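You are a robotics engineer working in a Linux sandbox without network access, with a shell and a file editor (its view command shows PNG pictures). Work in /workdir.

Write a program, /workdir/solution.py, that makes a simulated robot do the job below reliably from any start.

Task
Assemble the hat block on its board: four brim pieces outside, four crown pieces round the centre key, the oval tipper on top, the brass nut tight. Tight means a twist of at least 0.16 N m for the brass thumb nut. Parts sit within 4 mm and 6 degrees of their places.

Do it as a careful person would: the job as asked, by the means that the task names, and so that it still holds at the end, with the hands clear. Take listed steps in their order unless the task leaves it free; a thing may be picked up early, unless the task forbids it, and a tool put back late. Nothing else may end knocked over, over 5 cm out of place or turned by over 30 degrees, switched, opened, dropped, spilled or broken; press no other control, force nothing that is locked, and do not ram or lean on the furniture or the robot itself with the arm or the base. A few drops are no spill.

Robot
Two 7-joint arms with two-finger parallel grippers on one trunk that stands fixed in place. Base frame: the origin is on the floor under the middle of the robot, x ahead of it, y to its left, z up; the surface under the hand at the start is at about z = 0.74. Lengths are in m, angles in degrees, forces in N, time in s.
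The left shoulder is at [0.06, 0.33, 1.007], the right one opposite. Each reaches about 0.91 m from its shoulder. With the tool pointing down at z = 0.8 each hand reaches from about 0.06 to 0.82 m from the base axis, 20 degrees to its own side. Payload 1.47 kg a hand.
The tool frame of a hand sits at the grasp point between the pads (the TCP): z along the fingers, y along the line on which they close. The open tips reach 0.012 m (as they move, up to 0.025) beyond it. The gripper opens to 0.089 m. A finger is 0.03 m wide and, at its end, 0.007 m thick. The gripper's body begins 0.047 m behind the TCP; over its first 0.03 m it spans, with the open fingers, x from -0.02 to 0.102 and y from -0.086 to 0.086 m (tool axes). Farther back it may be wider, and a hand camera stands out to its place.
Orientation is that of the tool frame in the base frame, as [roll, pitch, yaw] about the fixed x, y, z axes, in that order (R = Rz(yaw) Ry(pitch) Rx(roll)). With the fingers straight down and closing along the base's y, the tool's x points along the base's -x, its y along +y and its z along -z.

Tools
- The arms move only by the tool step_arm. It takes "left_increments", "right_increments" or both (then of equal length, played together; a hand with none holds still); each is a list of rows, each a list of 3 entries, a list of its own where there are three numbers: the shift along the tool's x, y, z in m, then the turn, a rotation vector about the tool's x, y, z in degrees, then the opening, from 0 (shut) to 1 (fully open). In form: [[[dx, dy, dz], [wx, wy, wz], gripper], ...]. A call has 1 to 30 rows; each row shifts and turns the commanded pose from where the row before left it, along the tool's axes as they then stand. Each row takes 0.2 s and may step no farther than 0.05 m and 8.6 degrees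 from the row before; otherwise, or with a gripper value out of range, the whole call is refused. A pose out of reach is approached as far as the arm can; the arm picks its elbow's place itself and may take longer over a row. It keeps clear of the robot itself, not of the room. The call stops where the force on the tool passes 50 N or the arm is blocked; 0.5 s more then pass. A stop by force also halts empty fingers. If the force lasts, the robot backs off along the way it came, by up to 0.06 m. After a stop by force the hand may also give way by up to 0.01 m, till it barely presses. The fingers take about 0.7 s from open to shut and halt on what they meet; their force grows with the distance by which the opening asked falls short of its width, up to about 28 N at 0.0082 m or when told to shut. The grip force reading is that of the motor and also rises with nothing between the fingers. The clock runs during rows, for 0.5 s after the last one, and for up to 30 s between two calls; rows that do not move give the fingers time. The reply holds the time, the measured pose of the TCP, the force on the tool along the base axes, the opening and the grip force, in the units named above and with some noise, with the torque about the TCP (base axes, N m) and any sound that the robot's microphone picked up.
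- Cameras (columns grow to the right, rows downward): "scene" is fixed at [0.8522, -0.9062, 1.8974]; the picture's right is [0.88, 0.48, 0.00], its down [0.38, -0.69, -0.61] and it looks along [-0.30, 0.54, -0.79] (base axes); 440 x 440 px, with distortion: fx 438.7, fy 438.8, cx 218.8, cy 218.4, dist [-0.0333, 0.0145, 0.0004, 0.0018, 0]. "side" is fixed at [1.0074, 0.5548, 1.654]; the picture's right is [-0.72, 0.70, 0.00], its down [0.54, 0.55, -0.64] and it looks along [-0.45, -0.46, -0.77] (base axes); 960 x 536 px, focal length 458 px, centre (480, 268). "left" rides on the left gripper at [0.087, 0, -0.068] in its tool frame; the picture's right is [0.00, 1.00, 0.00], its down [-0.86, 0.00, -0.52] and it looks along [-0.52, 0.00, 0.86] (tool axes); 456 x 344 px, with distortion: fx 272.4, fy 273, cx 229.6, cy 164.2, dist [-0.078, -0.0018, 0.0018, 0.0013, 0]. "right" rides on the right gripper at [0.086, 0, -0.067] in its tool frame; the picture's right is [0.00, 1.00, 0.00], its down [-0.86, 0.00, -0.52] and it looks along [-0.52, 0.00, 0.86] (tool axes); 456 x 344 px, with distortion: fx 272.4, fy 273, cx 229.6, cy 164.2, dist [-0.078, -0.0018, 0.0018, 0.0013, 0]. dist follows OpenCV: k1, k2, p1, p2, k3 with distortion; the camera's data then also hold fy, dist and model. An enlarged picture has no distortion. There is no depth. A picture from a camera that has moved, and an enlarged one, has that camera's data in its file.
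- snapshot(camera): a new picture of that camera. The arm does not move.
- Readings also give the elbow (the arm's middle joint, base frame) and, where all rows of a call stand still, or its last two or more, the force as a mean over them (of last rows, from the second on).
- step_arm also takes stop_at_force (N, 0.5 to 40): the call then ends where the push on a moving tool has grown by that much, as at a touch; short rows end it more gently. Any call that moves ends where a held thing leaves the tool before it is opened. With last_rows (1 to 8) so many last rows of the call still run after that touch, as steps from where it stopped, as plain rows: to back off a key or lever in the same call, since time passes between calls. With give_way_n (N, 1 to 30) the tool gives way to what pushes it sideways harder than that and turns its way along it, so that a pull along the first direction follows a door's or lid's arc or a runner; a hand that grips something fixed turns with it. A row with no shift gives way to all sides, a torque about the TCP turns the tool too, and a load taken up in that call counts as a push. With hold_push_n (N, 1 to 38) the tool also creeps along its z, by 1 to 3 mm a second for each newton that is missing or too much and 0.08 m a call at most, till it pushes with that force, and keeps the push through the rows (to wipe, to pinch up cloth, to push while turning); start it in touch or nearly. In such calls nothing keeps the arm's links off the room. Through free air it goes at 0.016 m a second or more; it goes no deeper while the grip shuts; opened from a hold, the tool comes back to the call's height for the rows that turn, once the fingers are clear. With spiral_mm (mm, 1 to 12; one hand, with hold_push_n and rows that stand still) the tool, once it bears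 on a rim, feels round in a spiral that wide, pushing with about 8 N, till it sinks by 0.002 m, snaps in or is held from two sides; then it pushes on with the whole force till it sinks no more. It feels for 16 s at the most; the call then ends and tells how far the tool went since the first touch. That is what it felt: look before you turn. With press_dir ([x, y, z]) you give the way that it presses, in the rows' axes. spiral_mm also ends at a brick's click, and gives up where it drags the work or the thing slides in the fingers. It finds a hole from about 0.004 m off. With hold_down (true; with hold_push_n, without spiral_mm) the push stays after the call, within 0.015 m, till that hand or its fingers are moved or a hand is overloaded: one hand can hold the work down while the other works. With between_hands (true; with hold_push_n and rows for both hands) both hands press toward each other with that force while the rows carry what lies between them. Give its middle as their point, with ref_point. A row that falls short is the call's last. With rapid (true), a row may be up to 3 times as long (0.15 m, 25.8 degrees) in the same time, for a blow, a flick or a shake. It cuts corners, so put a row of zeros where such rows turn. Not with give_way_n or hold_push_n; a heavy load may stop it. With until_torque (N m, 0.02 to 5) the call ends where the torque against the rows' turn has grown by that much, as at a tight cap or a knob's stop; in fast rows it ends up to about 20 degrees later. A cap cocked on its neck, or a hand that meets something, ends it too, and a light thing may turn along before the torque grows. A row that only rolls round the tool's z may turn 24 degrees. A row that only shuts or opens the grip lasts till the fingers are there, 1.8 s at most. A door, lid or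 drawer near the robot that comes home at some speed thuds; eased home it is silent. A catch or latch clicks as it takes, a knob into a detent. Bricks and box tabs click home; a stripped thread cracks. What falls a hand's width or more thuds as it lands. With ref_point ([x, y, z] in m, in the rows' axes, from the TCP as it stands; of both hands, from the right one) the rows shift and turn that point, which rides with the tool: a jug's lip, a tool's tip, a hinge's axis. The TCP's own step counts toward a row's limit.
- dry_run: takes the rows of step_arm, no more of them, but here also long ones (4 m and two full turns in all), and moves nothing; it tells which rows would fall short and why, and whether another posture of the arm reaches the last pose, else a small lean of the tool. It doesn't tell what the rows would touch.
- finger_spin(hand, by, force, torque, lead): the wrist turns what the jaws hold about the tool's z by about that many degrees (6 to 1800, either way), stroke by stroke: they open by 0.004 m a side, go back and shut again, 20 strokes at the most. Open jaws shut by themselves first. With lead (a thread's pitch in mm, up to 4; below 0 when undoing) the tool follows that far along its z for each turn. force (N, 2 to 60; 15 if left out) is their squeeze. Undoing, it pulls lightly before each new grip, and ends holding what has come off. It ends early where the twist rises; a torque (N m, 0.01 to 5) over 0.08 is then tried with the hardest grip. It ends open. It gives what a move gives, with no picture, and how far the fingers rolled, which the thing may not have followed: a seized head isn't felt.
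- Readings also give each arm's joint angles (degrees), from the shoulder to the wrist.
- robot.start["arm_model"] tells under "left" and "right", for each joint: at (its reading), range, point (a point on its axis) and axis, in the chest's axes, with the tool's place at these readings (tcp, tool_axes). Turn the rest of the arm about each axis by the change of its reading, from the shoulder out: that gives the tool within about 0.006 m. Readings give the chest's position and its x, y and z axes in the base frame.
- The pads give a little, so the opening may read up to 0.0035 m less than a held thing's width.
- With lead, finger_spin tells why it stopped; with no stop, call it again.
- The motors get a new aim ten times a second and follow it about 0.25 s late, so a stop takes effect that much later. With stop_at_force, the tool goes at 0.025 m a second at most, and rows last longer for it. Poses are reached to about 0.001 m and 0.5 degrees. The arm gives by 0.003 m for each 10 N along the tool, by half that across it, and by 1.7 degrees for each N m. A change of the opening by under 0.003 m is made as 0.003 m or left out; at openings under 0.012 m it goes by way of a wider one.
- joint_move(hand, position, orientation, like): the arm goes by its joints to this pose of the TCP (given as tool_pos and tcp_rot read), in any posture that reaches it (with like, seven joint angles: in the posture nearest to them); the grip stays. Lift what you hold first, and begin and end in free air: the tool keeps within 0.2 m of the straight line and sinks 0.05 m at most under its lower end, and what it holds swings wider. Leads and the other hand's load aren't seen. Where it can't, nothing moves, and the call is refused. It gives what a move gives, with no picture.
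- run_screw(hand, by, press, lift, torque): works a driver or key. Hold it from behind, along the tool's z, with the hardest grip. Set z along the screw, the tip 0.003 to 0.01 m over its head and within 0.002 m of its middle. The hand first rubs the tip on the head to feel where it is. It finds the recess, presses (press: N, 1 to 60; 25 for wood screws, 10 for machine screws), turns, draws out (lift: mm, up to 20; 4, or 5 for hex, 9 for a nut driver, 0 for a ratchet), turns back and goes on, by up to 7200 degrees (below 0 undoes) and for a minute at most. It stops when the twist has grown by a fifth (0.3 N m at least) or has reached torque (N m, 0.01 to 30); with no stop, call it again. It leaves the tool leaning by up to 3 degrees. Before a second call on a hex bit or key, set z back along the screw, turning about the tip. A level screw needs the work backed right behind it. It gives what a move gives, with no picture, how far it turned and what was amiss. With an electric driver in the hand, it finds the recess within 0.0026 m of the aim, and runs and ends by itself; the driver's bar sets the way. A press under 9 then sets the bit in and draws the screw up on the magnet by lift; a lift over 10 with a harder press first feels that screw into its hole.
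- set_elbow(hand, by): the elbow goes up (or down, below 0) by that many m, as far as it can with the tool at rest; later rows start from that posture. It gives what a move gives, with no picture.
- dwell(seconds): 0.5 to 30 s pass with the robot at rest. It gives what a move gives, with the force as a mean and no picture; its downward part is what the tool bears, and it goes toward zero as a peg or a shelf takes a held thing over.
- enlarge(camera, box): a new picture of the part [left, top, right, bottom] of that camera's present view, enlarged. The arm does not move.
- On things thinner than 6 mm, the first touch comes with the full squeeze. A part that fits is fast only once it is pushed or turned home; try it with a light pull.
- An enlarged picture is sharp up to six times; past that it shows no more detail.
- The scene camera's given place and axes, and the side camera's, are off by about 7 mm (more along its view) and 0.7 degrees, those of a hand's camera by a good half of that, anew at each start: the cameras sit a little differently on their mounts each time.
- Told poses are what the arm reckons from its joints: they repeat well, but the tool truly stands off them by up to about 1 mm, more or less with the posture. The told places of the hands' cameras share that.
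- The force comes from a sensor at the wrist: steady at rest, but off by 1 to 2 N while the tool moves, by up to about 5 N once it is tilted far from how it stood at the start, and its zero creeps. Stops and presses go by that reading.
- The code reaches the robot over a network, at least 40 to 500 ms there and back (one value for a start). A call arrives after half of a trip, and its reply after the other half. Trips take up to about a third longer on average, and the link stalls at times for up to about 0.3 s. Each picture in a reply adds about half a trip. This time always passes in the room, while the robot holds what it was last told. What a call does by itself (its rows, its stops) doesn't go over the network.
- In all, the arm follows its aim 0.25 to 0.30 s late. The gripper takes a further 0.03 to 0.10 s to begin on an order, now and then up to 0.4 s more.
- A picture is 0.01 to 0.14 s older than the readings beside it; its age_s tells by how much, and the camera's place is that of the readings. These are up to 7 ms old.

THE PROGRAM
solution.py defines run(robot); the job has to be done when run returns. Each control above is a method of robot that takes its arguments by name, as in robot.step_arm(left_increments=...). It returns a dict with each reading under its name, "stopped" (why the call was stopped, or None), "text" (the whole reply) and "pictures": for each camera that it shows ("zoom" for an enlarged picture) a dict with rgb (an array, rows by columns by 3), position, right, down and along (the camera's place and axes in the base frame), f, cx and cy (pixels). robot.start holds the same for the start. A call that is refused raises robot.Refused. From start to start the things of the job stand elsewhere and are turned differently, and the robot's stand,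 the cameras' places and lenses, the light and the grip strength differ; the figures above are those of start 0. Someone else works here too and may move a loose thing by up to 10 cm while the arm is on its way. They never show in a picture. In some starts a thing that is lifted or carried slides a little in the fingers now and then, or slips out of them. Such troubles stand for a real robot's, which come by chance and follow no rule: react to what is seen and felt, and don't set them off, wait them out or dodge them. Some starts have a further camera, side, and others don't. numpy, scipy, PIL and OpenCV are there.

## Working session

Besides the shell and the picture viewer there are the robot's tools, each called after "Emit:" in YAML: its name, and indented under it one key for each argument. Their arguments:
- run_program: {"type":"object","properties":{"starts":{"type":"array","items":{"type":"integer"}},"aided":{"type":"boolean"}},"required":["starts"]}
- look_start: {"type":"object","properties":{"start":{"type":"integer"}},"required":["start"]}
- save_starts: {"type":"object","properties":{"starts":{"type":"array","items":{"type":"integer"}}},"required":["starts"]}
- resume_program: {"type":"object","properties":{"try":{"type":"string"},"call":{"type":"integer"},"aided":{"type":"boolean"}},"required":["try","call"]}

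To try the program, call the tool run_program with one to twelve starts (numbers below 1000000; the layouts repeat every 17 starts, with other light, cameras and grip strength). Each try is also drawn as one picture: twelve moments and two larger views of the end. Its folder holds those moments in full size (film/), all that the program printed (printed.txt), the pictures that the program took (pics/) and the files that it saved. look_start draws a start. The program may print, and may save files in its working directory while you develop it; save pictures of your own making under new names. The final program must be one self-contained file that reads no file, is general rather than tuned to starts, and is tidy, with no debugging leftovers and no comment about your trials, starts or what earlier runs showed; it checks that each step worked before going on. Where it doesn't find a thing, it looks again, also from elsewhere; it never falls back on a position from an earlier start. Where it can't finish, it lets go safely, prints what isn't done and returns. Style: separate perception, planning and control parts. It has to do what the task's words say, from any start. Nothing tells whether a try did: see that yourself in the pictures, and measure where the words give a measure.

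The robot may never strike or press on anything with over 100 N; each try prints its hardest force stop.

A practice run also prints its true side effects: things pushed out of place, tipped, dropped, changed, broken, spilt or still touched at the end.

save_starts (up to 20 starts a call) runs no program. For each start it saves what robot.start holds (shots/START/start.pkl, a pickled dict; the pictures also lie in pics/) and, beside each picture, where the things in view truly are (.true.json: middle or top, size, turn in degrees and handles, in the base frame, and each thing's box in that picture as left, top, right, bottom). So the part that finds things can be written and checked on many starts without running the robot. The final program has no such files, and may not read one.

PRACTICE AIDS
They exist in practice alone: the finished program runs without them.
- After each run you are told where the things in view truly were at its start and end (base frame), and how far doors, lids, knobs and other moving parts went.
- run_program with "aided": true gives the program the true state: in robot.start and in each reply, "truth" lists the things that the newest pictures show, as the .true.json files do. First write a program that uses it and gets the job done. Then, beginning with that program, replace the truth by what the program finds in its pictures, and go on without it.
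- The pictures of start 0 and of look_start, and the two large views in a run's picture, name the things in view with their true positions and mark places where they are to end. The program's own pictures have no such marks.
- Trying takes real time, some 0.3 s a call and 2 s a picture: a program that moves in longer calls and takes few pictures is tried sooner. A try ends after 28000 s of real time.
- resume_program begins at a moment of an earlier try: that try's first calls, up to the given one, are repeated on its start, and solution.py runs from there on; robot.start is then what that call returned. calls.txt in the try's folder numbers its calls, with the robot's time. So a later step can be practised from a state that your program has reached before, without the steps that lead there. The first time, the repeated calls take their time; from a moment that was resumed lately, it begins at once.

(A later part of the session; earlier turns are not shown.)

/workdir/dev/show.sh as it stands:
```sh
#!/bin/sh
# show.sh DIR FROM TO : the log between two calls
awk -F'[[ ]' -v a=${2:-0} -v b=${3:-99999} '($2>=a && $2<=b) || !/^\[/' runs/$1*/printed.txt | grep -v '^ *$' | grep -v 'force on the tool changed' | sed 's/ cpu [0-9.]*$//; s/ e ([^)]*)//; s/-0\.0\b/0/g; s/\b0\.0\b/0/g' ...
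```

```bash
cd /workdir; for r in runs/0[12][0-9]_* runs/041* runs/042*; do awk -v r=$(basename $r) '/PLAN/{p=$4" "$5} /DROPPING/{h=1} /SAY.*left the fingers/{c=$1; getline; printf "%s %s %s %s |", r, c, (h?"harness":"NATURAL"), p; $1=$2=$3=""; print substr($0,1,90); h=0}' $r/printed.txt; done | grep -v harness; echo; W=200 dev/show.sh 042_start121 758 842 | grep -v "square\|UPDATE\|asm"
```

```text
012_start1 [347 NATURAL long crown |   True 0.70 [538.7 71.6 740.4] 92.82 (-0.6 1.6 0.0|0.0 0.0 0.5) (0.0 -0.9 0.0|-0.1 0.0 0.
021_start12 [392 NATURAL long crown |  
021_start14 [100 NATURAL long brim |  
021_start4 [167 NATURAL short brim |  
021_start7 [449 NATURAL long crown |  
021_start7 [531 NATURAL centre key |   ckb[0.364, -0.436, 0.77] y-179.0 t90
021_start9 [505 NATURAL tipper right |  
023_start0 [211 NATURAL short brim |   sbp[0.477, 0.168, 0.784] y92.0 t11
023_start13 [365 NATURAL long crown |  
023_start13 [396 NATURAL long crown |   lcp[0.635, -0.406, 0.767] y18.0 t90
023_start16 [183 NATURAL short brim |  
023_start16 [291 NATURAL short crown |   scp[0.336, -0.339, 0.781] y153.0 t90
023_start5 [392 NATURAL centre key |   ckb[0.574, -0.034, 0.781] y137.0 t89
025_start5 [754 NATURAL thumb nut |  
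041_start102 [463 NATURAL thumb nut |  
041_start105 [167 NATURAL short brim |  
041_start109 [550 NATURAL thumb nut |  
042_start112 [137 NATURAL long brim |  
042_start115 [259 NATURAL short crown |  
042_start118 [336 NATURAL short crown |   scp[0.322, -0.313, 0.767] y164.0 t90
042_start118 [405 NATURAL short crown |   scp[0.482, -0.217, 0.774] y20.0 t90
042_start120 [546 NATURAL centre key |   ckb[0.513, -0.377, 0.771] y16.0 t90
042_start120 [615 NATURAL centre key |   ckb[0.618, -0.232, 0.805] y-171.0 t20
042_start121 [180 NATURAL long brim |  
042_start121 [331 NATURAL short crown |   scp[0.635, -0.333, 0.773] y-95.0 t90
042_start121 [723 NATURAL tipper right |  
042_start121 [798 NATURAL tipper right |  
042_start121 [841 NATURAL tipper right |   ot[0.61, -0.104, 0.011] y0.0 t179

[758 1278]   feel  (-0.2 0.1 1.0|0.1 0 0.1) [ 0.  -0.7 -0.1] 
[759 1280]   gap 0 -> 52.1 [ 0.1 -0.6 -0.1]
[761 1284] DROPPING tipper row 2 [ 0.27 -0.25  0.95]
[762 1286]   sound ['heard: thud']
[763 1287] SAY Looking again, because the part left the fingers.
[763 1287]   TRUTH 
[785 1309] INSP 0.92 0.91 0.91 0.89 0.90 0.89 0.87 0.92 0.80 TRUE board [0.43, 0.087] -91.0 lbp(-1.6 0.5 -0.8|0 t0) lbp(0.4 -0.5 -0.8|0 t0) sbp(1.5 0.1 -0.8|0 t0) sbp(0.5 -0.9 -0.8|0 t0) scp(0.3 -0.9 
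[785 1309] PLAN tipper right at [ 0.291 -0.239] c6.0 p22 r-12 g(-1,4) o74 FETCH[ 0.28 -0.12] lean 0->0
[789 1319]   loose 0.98 [ 290.3 -239.1  750.4] 120.2
[790 1321]   gap 74.0 -> 73.9 [ 0.  -0.7  0.1]
[793 1330]   feel  (-0.8 0 -1.1|-0.3 0.1 -0.1) [ 0.3 -0.7  0. ] 
[794 1330]   loose 0.92 [ 290.5 -239.2  750.4] 120.3
[795 1332]   feel  (-0.1 -0.4 0.3|-0.3 0.1 -0.2) [ 0.2 -0.7  0. ] 
[796 1334]   feel  (-0.1 -0.3 0.2|-0.3 0.1 -0.2) [ 0.4 -0.7  0.1] 
[797 1336]   gap 0 -> 48.7 [-3.1 -2.   9.9]
[798 1337]   stopped step_arm stopped in row 3 (right hand): the held thing left the tool; the commanded pose is now the measured one
[798 1337] SAY Looking again, because the part left the fingers.
[798 1337]   TRUTH 
[821 1366] INSP 0.92 0.91 0.91 0.91 0.88 0.88 0.85 0.91 0.80 TRUE board [0.43, 0.087] -91.0 lbp(-1.6 0.5 -0.8|0 t0) lbp(0.4 -0.5 -0.8|0 t0) sbp(1.5 0.1 -0.8|0 t0) sbp(0.5 -0.9 -0.8|0 t0) scp(0.3 -0.9 
[821 1366] PLAN tipper right at [ 0.298 -0.236] c5.3 p-15 r13 g(-2,4) o74 FETCH[ 0.28 -0.12] lean 0->0
[825 1375]   loose 0.95 [ 298.  -237.4  750.4] 119.6
[826 1376]   gap 74.0 -> 73.9 [ 0.  -0.6  0. ]
[829 1386]   feel  (0.4 -1.1 -0.6|-0.4 0.2 0.1) [ 0.1 -0.6  0. ] 
[830 1386]   loose 0.88 [ 297.9 -237.4  750.4] 119.5
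[831 1387]   feel  (-0.2 -0.1 -0.3|-0.4 0.2 0.2) [-0.1 -0.5  0. ] 
[832 1389]   feel  (-0.3 -0.1 0.2|-0.4 0.2 0.1) [ 0.1 -0.6  0.1] 
[833 1391]   gap 0 -> 50.4 [-1.6 -0.8  3.6]
[837 1401]   held 0.89 (-0.6 -1.1 0.7|-0.3 0 0.9)
[840 1408]   stopped step_arm stopped in row 4 (right hand): the held thing left the tool; the commanded pose is now the measured one
[841 1409]   sound ['heard: thud, thud, thud']
[841 1409] SAY Looking again, because the part left the fingers.
[841 1409]   TRUTH ot[0.61, -0.104, 0.011] y0.0 t179
```

```bash
cd /workdir && wc -l src/*.py && cat src/0_head.py src/1_geometry.py
```

```text
    35 src/0_head.py
   377 src/1_geometry.py
   797 src/2_perception.py
   538 src/3_planning.py
   227 src/4_control.py
   404 src/5_job.py
  2378 total
"""Assembles the hat block: brim pieces, crown pieces, centre key, tipper and thumb nut.

The file has five parts: geometry (models of the things and of the gripper), perception
(finding and measuring them in pictures), planning (grips, paths and viewpoints), control
(moving the arms) and the job itself. Lengths are in metres and poses are 4x4 matrices.
"""
import copy
import itertools
from collections import Counter
from functools import cached_property, lru_cache, partial

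import cv2
import numpy as np
from scipy.ndimage import gaussian_filter1d, uniform_filter
from scipy.spatial import ConvexHull
from scipy.spatial.transform import Rotation

MM = 0.001
DEG = np.pi / 180
UP = np.array([0.0, 0.0, 1.0])
HANDS = ("left", "right")
TABLE_Z = 0.74


class Trouble(Exception):
    """A step did not work; the scene has to be looked at again before going on."""


class Touch(Trouble):
    """The hand or its load met something where the way ought to be free."""


class Impasse(Exception):
    """The job cannot be finished."""


# ======================================================================================
# Geometry
# ======================================================================================

def unit(v):
    return v / np.maximum(np.linalg.norm(v, axis=-1, keepdims=True), 1e-12)


def wrap(angle):
    return (angle + np.pi) % (2 * np.pi) - np.pi


def make_pose(position=(0, 0, 0), turn=(0, 0, 0)):
    """The pose with this position and rotation vector."""
    pose = np.eye(4)
    pose[:3, :3] = cv2.Rodrigues(np.array(turn, float))[0]
    pose[:3, 3] = position
    return pose


def flat_pose(x, y, z, yaw):
    return make_pose((x, y, z), (0, 0, yaw))


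def inverse(pose):
    result = np.eye(4)
    result[:3, :3] = pose[:3, :3].T
    result[:3, 3] = -pose[:3, :3].T @ pose[:3, 3]
    return result


def apply(pose, points):
    return np.asarray(points) @ pose[:3, :3].T + pose[:3, 3]


def shifted(pose, shift):
    return make_pose(shift) @ pose


def turned(pose, turn, pivot):
    """The pose turned by a rotation vector (base axes) about a point."""
    return make_pose(pivot, turn) @ make_pose(-np.asarray(pivot)) @ pose


def turn_between(start, end):
    """The rotation vector, in base axes, that turns one pose's axes into the other's."""
    return Rotation.from_matrix(end[:3, :3] @ start[:3, :3].T).as_rotvec()


def trued(pose):
    """The pose with its axes made square again, so that rounding errors do not build up."""
    return make_pose(pose[:3, 3], turn_between(np.eye(4), pose))


def pose_gap(first, second):
    """The distance and the angle between two poses."""
    return (np.linalg.norm(first[:3, 3] - second[:3, 3]),
            np.linalg.norm(turn_between(first, second)))


def yaw_of(pose):
    return np.arctan2(pose[1, 0], pose[0, 0])


def lean_of(pose):
    return np.arccos(np.clip(pose[2, 2], -1, 1))


def slant_of(tool):
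    return np.pi - lean_of(tool)


def squared(pose):
    """The pose turned the shortest way so that one of its axes is upright."""
    axes = np.r_[pose[:3, :3].T, -pose[:3, :3].T]
    nearest = axes[np.argmax(axes[:, 2])]
    return turned(pose, unit(np.cross(nearest, UP)) * np.arccos(min(nearest[2], 1)), pose[:3, 3])


def tool_pose(position, yaw, pitch=0.0, roll=0.0):
    """A downward tool with its camera side towards yaw; pitch swings the fingers that way."""
    return (make_pose(position, (0, 0, yaw)) @ make_pose(turn=(np.pi, 0, 0))
            @ make_pose(turn=(0, pitch, 0)) @ make_pose(turn=(roll, 0, 0)))


def split_turn(pose):
    """A downward tool's yaw, and the rotation vector (tool axes) that tilts it from upright."""
    axis = np.cross(-UP, pose[:3, 2])
    tilt = make_pose(turn=unit(axis) * np.arctan2(np.linalg.norm(axis), -pose[2, 2]))
    upright = inverse(tilt) @ pose
    return yaw_of(upright), upright[:3, :3].T @ turn_between(np.eye(4), tilt)


def oval(a, b, count=72, span=None, power=2.0):
    """Points on a (super)ellipse, all round or over a span of its parameter."""
    t = np.linspace(*span, count) if span else np.arange(count) * 2 * np.pi / count
    c, s = np.cos(t), np.sin(t)
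    return np.c_[a * np.sign(c) * abs(c) ** (2 / power), b * np.sign(s) * abs(s) ** (2 / power)]


def rectangle(a, b):
    return np.array([[a, b], [-a, b], [-a, -b], [a, -b]], float)


def level(outline, z):
    """An outline given in millimetres, as points in metres at that height."""
    return np.c_[outline, np.full(len(outline), z)] * MM


def loft(rings, below=-UP, above=UP):
    """The edges of a surface through closed rings: both ends and both neighbouring normals."""
    here = np.array(rings)
    ahead = np.roll(here, -1, axis=1)
    sides = unit(np.cross(ahead[1:] - here[:-1], here[1:] - ahead[:-1]))
    size = (1,) + here.shape[1:]
    faces = np.concatenate([np.broadcast_to(below, size), sides, np.broadcast_to(above, size)])
    round_edges = np.stack([here, ahead, faces[:-1], faces[1:]], axis=2)
    up_edges = np.stack([here[:-1], here[1:], sides, np.roll(sides, 1, axis=1)], axis=2)
    return np.r_[round_edges.reshape(-1, 4, 3), up_edges.reshape(-1, 4, 3)]


def split_edges(edges, longest):
    counts = np.ceil(np.linalg.norm(edges[:, 1] - edges[:, 0], axis=1) / longest).astype(int)
    result = np.repeat(edges, counts, axis=0)
    step = (result[:, 1] - result[:, 0]) / np.repeat(counts, counts)[:, None]
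    result[:, 0] += step * np.concatenate([np.arange(count) for count in counts])[:, None]
    result[:, 1] = result[:, 0] + step
    return result


class Solid:
    """A union of convex hulls, for clearances and lines of sight."""

    def __init__(self, clouds, spacing=4 * MM):
        hulls = [ConvexHull(np.reshape(cloud, (-1, 3))) for cloud in clouds]
        self.planes = [np.unique(hull.equations.round(6), axis=0) for hull in hulls]
        self.corners = [hull.points[hull.vertices] for hull in hulls]
        self.vertices = np.concatenate(self.corners)
        self.low, self.high = self.vertices.min(axis=0), self.vertices.max(axis=0)
        self.middle = (self.low + self.high) / 2
        self.radius = np.linalg.norm(self.vertices - self.middle, axis=1).max()
        self.skin = self._skin(hulls, spacing)

    @staticmethod
    def _skin(hulls, spacing):
        points = [hull.points[hull.vertices] for hull in hulls]
        for triangle in (t for hull in hulls for t in hull.points[hull.simplices]):
            count = int(np.ptp(triangle, axis=0).max() / spacing * 1.5) + 1
            i, j = np.triu_indices(count + 1)
            points.append(np.c_[i, j - i, count - j] @ triangle / count)
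        points = np.concatenate(points)
        return points[np.unique(np.round(points / spacing), axis=0, return_index=True)[1]]

    def distance(self, points):
        """How far the points are outside at least; negative inside."""
        return np.min([(points @ p[:, :3].T + p[:, 3]).max(axis=1) for p in self.planes], axis=0)

    def hides(self, points, eye, grow):
        """Which points the solid, grown by a margin, hides from the eye."""
        hidden = np.zeros(len(points), bool)
        rays = points - eye
        miss = np.linalg.norm(np.cross(unit(rays), self.middle - eye), axis=1)
        near = np.flatnonzero(miss < self.radius + max(grow, 0))
        for planes in self.planes if len(near) else ():
            speed = rays[near] @ planes[:, :3].T
            speed[speed == 0] = 1e-12
            crossing = (grow - planes[:, :3] @ eye - planes[:, 3]) / speed
            enters = np.where(speed < 0, crossing, 0).max(axis=1)
            leaves = np.where(speed > 0, crossing, 1).min(axis=1)
            hidden[near] |= np.maximum(enters, 0) < np.minimum(leaves, 1)
        return hidden


class Shape(Solid):
    """A kind of thing. Its frame is at the middle of its underside, turned as on the board."""

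    def __init__(self, name, colour, edges, clouds, seat=(0, 0, 0), period=360):
        super().__init__(clouds)
        self.name, self.colour = name, colour
        self.seat, self.period = np.array(seat) * MM, period * DEG
        self.edges = split_edges(edges, 6 * MM)
        start, end, first, second = self.edges.transpose(1, 0, 2)
        self.creased = (first * second).sum(axis=1) < np.cos(35 * DEG)
        self.convex = (np.cross(first, second) * (end - start)).sum(axis=1) < 1e-9

    def facets(self, count):
        """Points spread over the outside, with the normal at each."""
        points = np.random.default_rng(0).permutation(self.skin)
        normals = unit(np.stack([self.distance(points + step) - self.distance(points - step) for step in np.eye(3) * MM], 1))
        outside = self.distance(points + 2 * MM * normals) > 1.5 * MM
        return points[outside][:count], normals[outside][:count]


FLOOR, LIP_TOP, SPINDLE_TOP = 20.3, 27.3, 154.0
THREAD_START, THREAD_LEAD = 7.7, 1.25
CROWN_PROFILE = ((0, 1.0), (25, 0.998), (50, 0.99), (70, 0.961), (84, 0.901), (94, 0.802), (100, 0.66))
BRIM_INNER, BRIM_WIDTH = np.array([102.6, 86.6]), 49.9


def board_shape():
    def lip(a, b, width):
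        profile = ((width, FLOOR), (width, LIP_TOP - 1), (width - 1, LIP_TOP), (1, LIP_TOP),
                   (0, LIP_TOP - 1), (0, FLOOR))
        rings = [level(oval(a + out, b + out, 96), z) for out, z in profile]
        return loft(rings, below=UP)[:96 * len(rings)]

    def rod(*profile):
        return [level(oval(radius, radius, 24), z) for radius, z in profile]

    spindle = rod((4, FLOOR + 8), (4, SPINDLE_TOP - 1), (3, SPINDLE_TOP))
    edges = np.r_[lip(153.55, 137.55, 4.25)[96:], lip(98, 82, 3.55), loft(spindle)[24:]]
    plate = [level(oval(159, 143, 32), z) for z in (0, LIP_TOP)]
    return Shape("board", "dark", edges, [plate, spindle], period=180)


def brim_shape(name, span, seat):
    def rings(count):
        def band(inset, z):
            outer = oval(*(BRIM_INNER + BRIM_WIDTH - inset), count, span)
            inner = oval(*(BRIM_INNER + inset), count, span)
            return level(np.r_[outer, inner[::-1]] - seat, z)
        return np.array([band(0, 0), band(0, 20), band(3, 23)])

    count = int((span[1] - span[0]) / (14 * DEG)) + 2
    coarse = rings(count)
    clouds = [coarse[:, [i, i + 1, -1 - i, -2 - i]] for i in range(count - 1)]
    return Shape(name, "red", loft(rings(25)), clouds, (*seat, FLOOR))


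def crown_shape(name, outline, seat):
    def rings(count):
        return [level(outline(97 * s, 81 * s, count) - seat, z) for z, s in CROWN_PROFILE]
    return Shape(name, "wood", loft(rings(25)), [rings(11)], (*seat, FLOOR))


def long_crown_outline(a, b, count):
    end = np.arcsin(27.5 / b)
    return oval(a, b, count, (end, np.pi - end))


def short_crown_outline(a, b, count):
    end = np.arcsin(27.35 / b)
    return np.r_[oval(a, b, count // 2, (-end, end)), [[30.5, 27.35], [30.5, -27.35]]]


def key_shape():
    body = [level(rectangle(30, 27), z) for z in (0, 100)]
    tenon = [level(rectangle(14.8, 10.8), z) for z in (100, 117)]
    bore = loft([level(oval(4.6, 4.6, 24), z) for z in (117, 110)], below=UP)[:24]
    edges = np.r_[loft(body), loft(tenon, below=UP), bore]
    return Shape("centre key", "wood", edges, [body, tenon], (0, 0, FLOOR), 180)


def tipper_shape():
    def rings(count):
        profile = ((0, 0), (0, 12.5), (1.8, 17.5), (5.8, 20.9))
        return [level(oval(62 - inset, 26 - inset, count, power=2.66), z) for inset, z in profile]
    slot = loft([level(rectangle(15.6, 11.6), z) for z in (20.9, 0)], below=UP)[:4]
    return Shape("tipper", "red", np.r_[loft(rings(72)), slot], [rings(20)], (0, 0, FLOOR + 100), 180)


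def nut_shape():
    def rings(count):
        profile = ((18.9, 5.9), (18.9, 18), (16.2, 20.3))
        return [level(oval(radius, radius, count), z) for radius, z in profile]
    collar = level(oval(15, 15, 16), 0)
    return Shape("thumb nut", "brass", loft(rings(48)), [[collar, *rings(16)]], (0, 0, FLOOR + 121), 10)


def hat_shape():
    brim = [level(oval(132, 132, 20), z) for z in (0, 16)]
    crown = [level(oval(97, 97, 20), z) for z in (0, 106)]
    return Shape("hat", "purple", loft(brim), [brim, crown], period=10)


BOARD = board_shape()
LONG_BRIM = brim_shape("long brim piece", (34.02 * DEG, 145.98 * DEG), (0, 100))
SHORT_BRIM = brim_shape("short brim piece", (-33.48 * DEG, 33.48 * DEG), (120, 0))
SHORT_CROWN = crown_shape("short crown piece", short_crown_outline, (62, 0))
LONG_CROWN = crown_shape("long crown piece", long_crown_outline, (0, 51))
KEY = key_shape()
TIPPER = tipper_shape()
NUT = nut_shape()
HAT = hat_shape()
PARTS = (LONG_BRIM, LONG_BRIM, SHORT_BRIM, SHORT_BRIM, SHORT_CROWN, SHORT_CROWN,
         LONG_CROWN, LONG_CROWN, KEY, TIPPER, NUT)
TALL = (SHORT_CROWN, LONG_CROWN, KEY)
FLAT_SIDED = (SHORT_CROWN, KEY)
ON_SPINDLE = (KEY, TIPPER, NUT)

FULL_GAP = 0.089
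PAD_HALF_WIDTH = 0.015
CAMERA_IN_TOOL = np.array([0.087, 0.0, -0.068])
CAMERA_LEAN = 31.1 * DEG
CAMERA_SIGHT = np.array([-np.sin(CAMERA_LEAN), 0, np.cos(CAMERA_LEAN)])


def tip_reach(gap):
    """How far the fingertips stand beyond the TCP; they swing forward as they shut."""
    return np.sqrt(0.055 ** 2 - (gap / 2 - 0.009) ** 2) - 0.03004


def gripper_solid(gap):
    return _gripper_solid(round(gap / (2 * MM)) * 2)


@lru_cache(maxsize=None)
def _gripper_solid(gap):
    def slab(*points):
        return np.array([(s * x, y, z) for x, y, z in points for s in (1, -1)]) * MM

    pad, tip = gap / 2, tip_reach(gap * MM) / MM
    bend = (73 + 0.38 * (gap - 55), -53 - 0.2 * (gap - 55))
    pivot = [(7, pad + 31, tip - 56), (7, pad + 22, tip - 66)]
    finger = slab((15.3, pad, tip), (15.3, pad + 7.5, tip), (9.5, pad + 13.5, tip - 9),
                  (15.3, pad, tip - 39), (15.3, pad + 7.5, tip - 39), *pivot)
    inner_link = slab((14.5, pad + 5, tip - 40), (14.5, pad + 16.5, tip - 42), (14.5, 18, -60), (14.5, 32, -60))
    outer_link = slab(*pivot, (7, *bend), (7, 50, -80))
    palm = np.r_[level(oval(19, 47, 16, power=4), -47), level(oval(22, 52.5, 16, power=4), -56),
                 level(oval(37, 50, 16, power=3), -150)]
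    wrist = [level(oval(48, 56, 12), z) for z in (-150, -260)]
    box = [level(rectangle(13, 16) - (42, 0), z) for z in (-79, -122)]
    camera = np.r_[level(rectangle(6, 14) + (96, 0), -62), level(rectangle(19, 14) + (91, 0), -75),
                   level(rectangle(19, 14) + (91, 0), -102)]
    stalk = slab((8, 84, -86), (8, 90, -98), (8, 30, -116), (8, 30, -132))[:, [1, 0, 2]]
    jaws = [part * (1, side, 1) for part in (finger, inner_link, outer_link) for side in (1, -1)]
    solid = Solid(jaws + [palm, wrist, box, camera, stalk], spacing=3 * MM)
    solid.skin = solid.skin[solid.skin[:, 2] > -0.125]
    solid.tips = solid.vertices[solid.vertices[:, 2] > (tip - 1) * MM]
    solid.in_view = solid.corners[:len(jaws) + 1]
    return solid


class Thing:
    """A thing in the scene, at its last measured pose."""

    def __init__(self, shape, pose):
        self.shape, self.pose = shape, pose

    @property
    def middle(self):
        return apply(self.pose, self.shape.middle)

    @property
    def corners(self):
        return apply(self.pose, self.shape.vertices)

    @property
    def skin(self):
        return apply(self.pose, self.shape.skin)

    @property
    def raised(self):
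        """How far its lowest point is above the table."""
        return self.corners[:, 2].min() - TABLE_Z

    @property
    def standing(self):
        return lean_of(self.pose) < 4 * DEG and self.middle[2] < TABLE_Z + self.shape.middle[2] + 4 * MM

    def offset_from(self, pose):
        """How far the thing's middle is from where that pose would have it, and how far it is turned."""
        turns = np.arange(0, 2 * np.pi - 0.01, self.shape.period)
        angle = min(pose_gap(self.pose, pose @ flat_pose(0, 0, 0, turn))[1] for turn in turns)
        return np.linalg.norm(self.middle - apply(pose, self.shape.middle)), angle

    def distance(self, points, limit=0.03):
        """The least distance of any of the points from the thing, up to a limit."""
        local = apply(inverse(self.pose), points)
        near = ((local > self.shape.low - limit) & (local < self.shape.high + limit)).all(axis=1)
        return min(limit, self.shape.distance(local[near]).min()) if near.any() else limit

    def hides(self, points, eye, grow):
        to_local = inverse(self.pose)
        return self.shape.hides(apply(to_local, points), apply(to_local, eye), grow)
```

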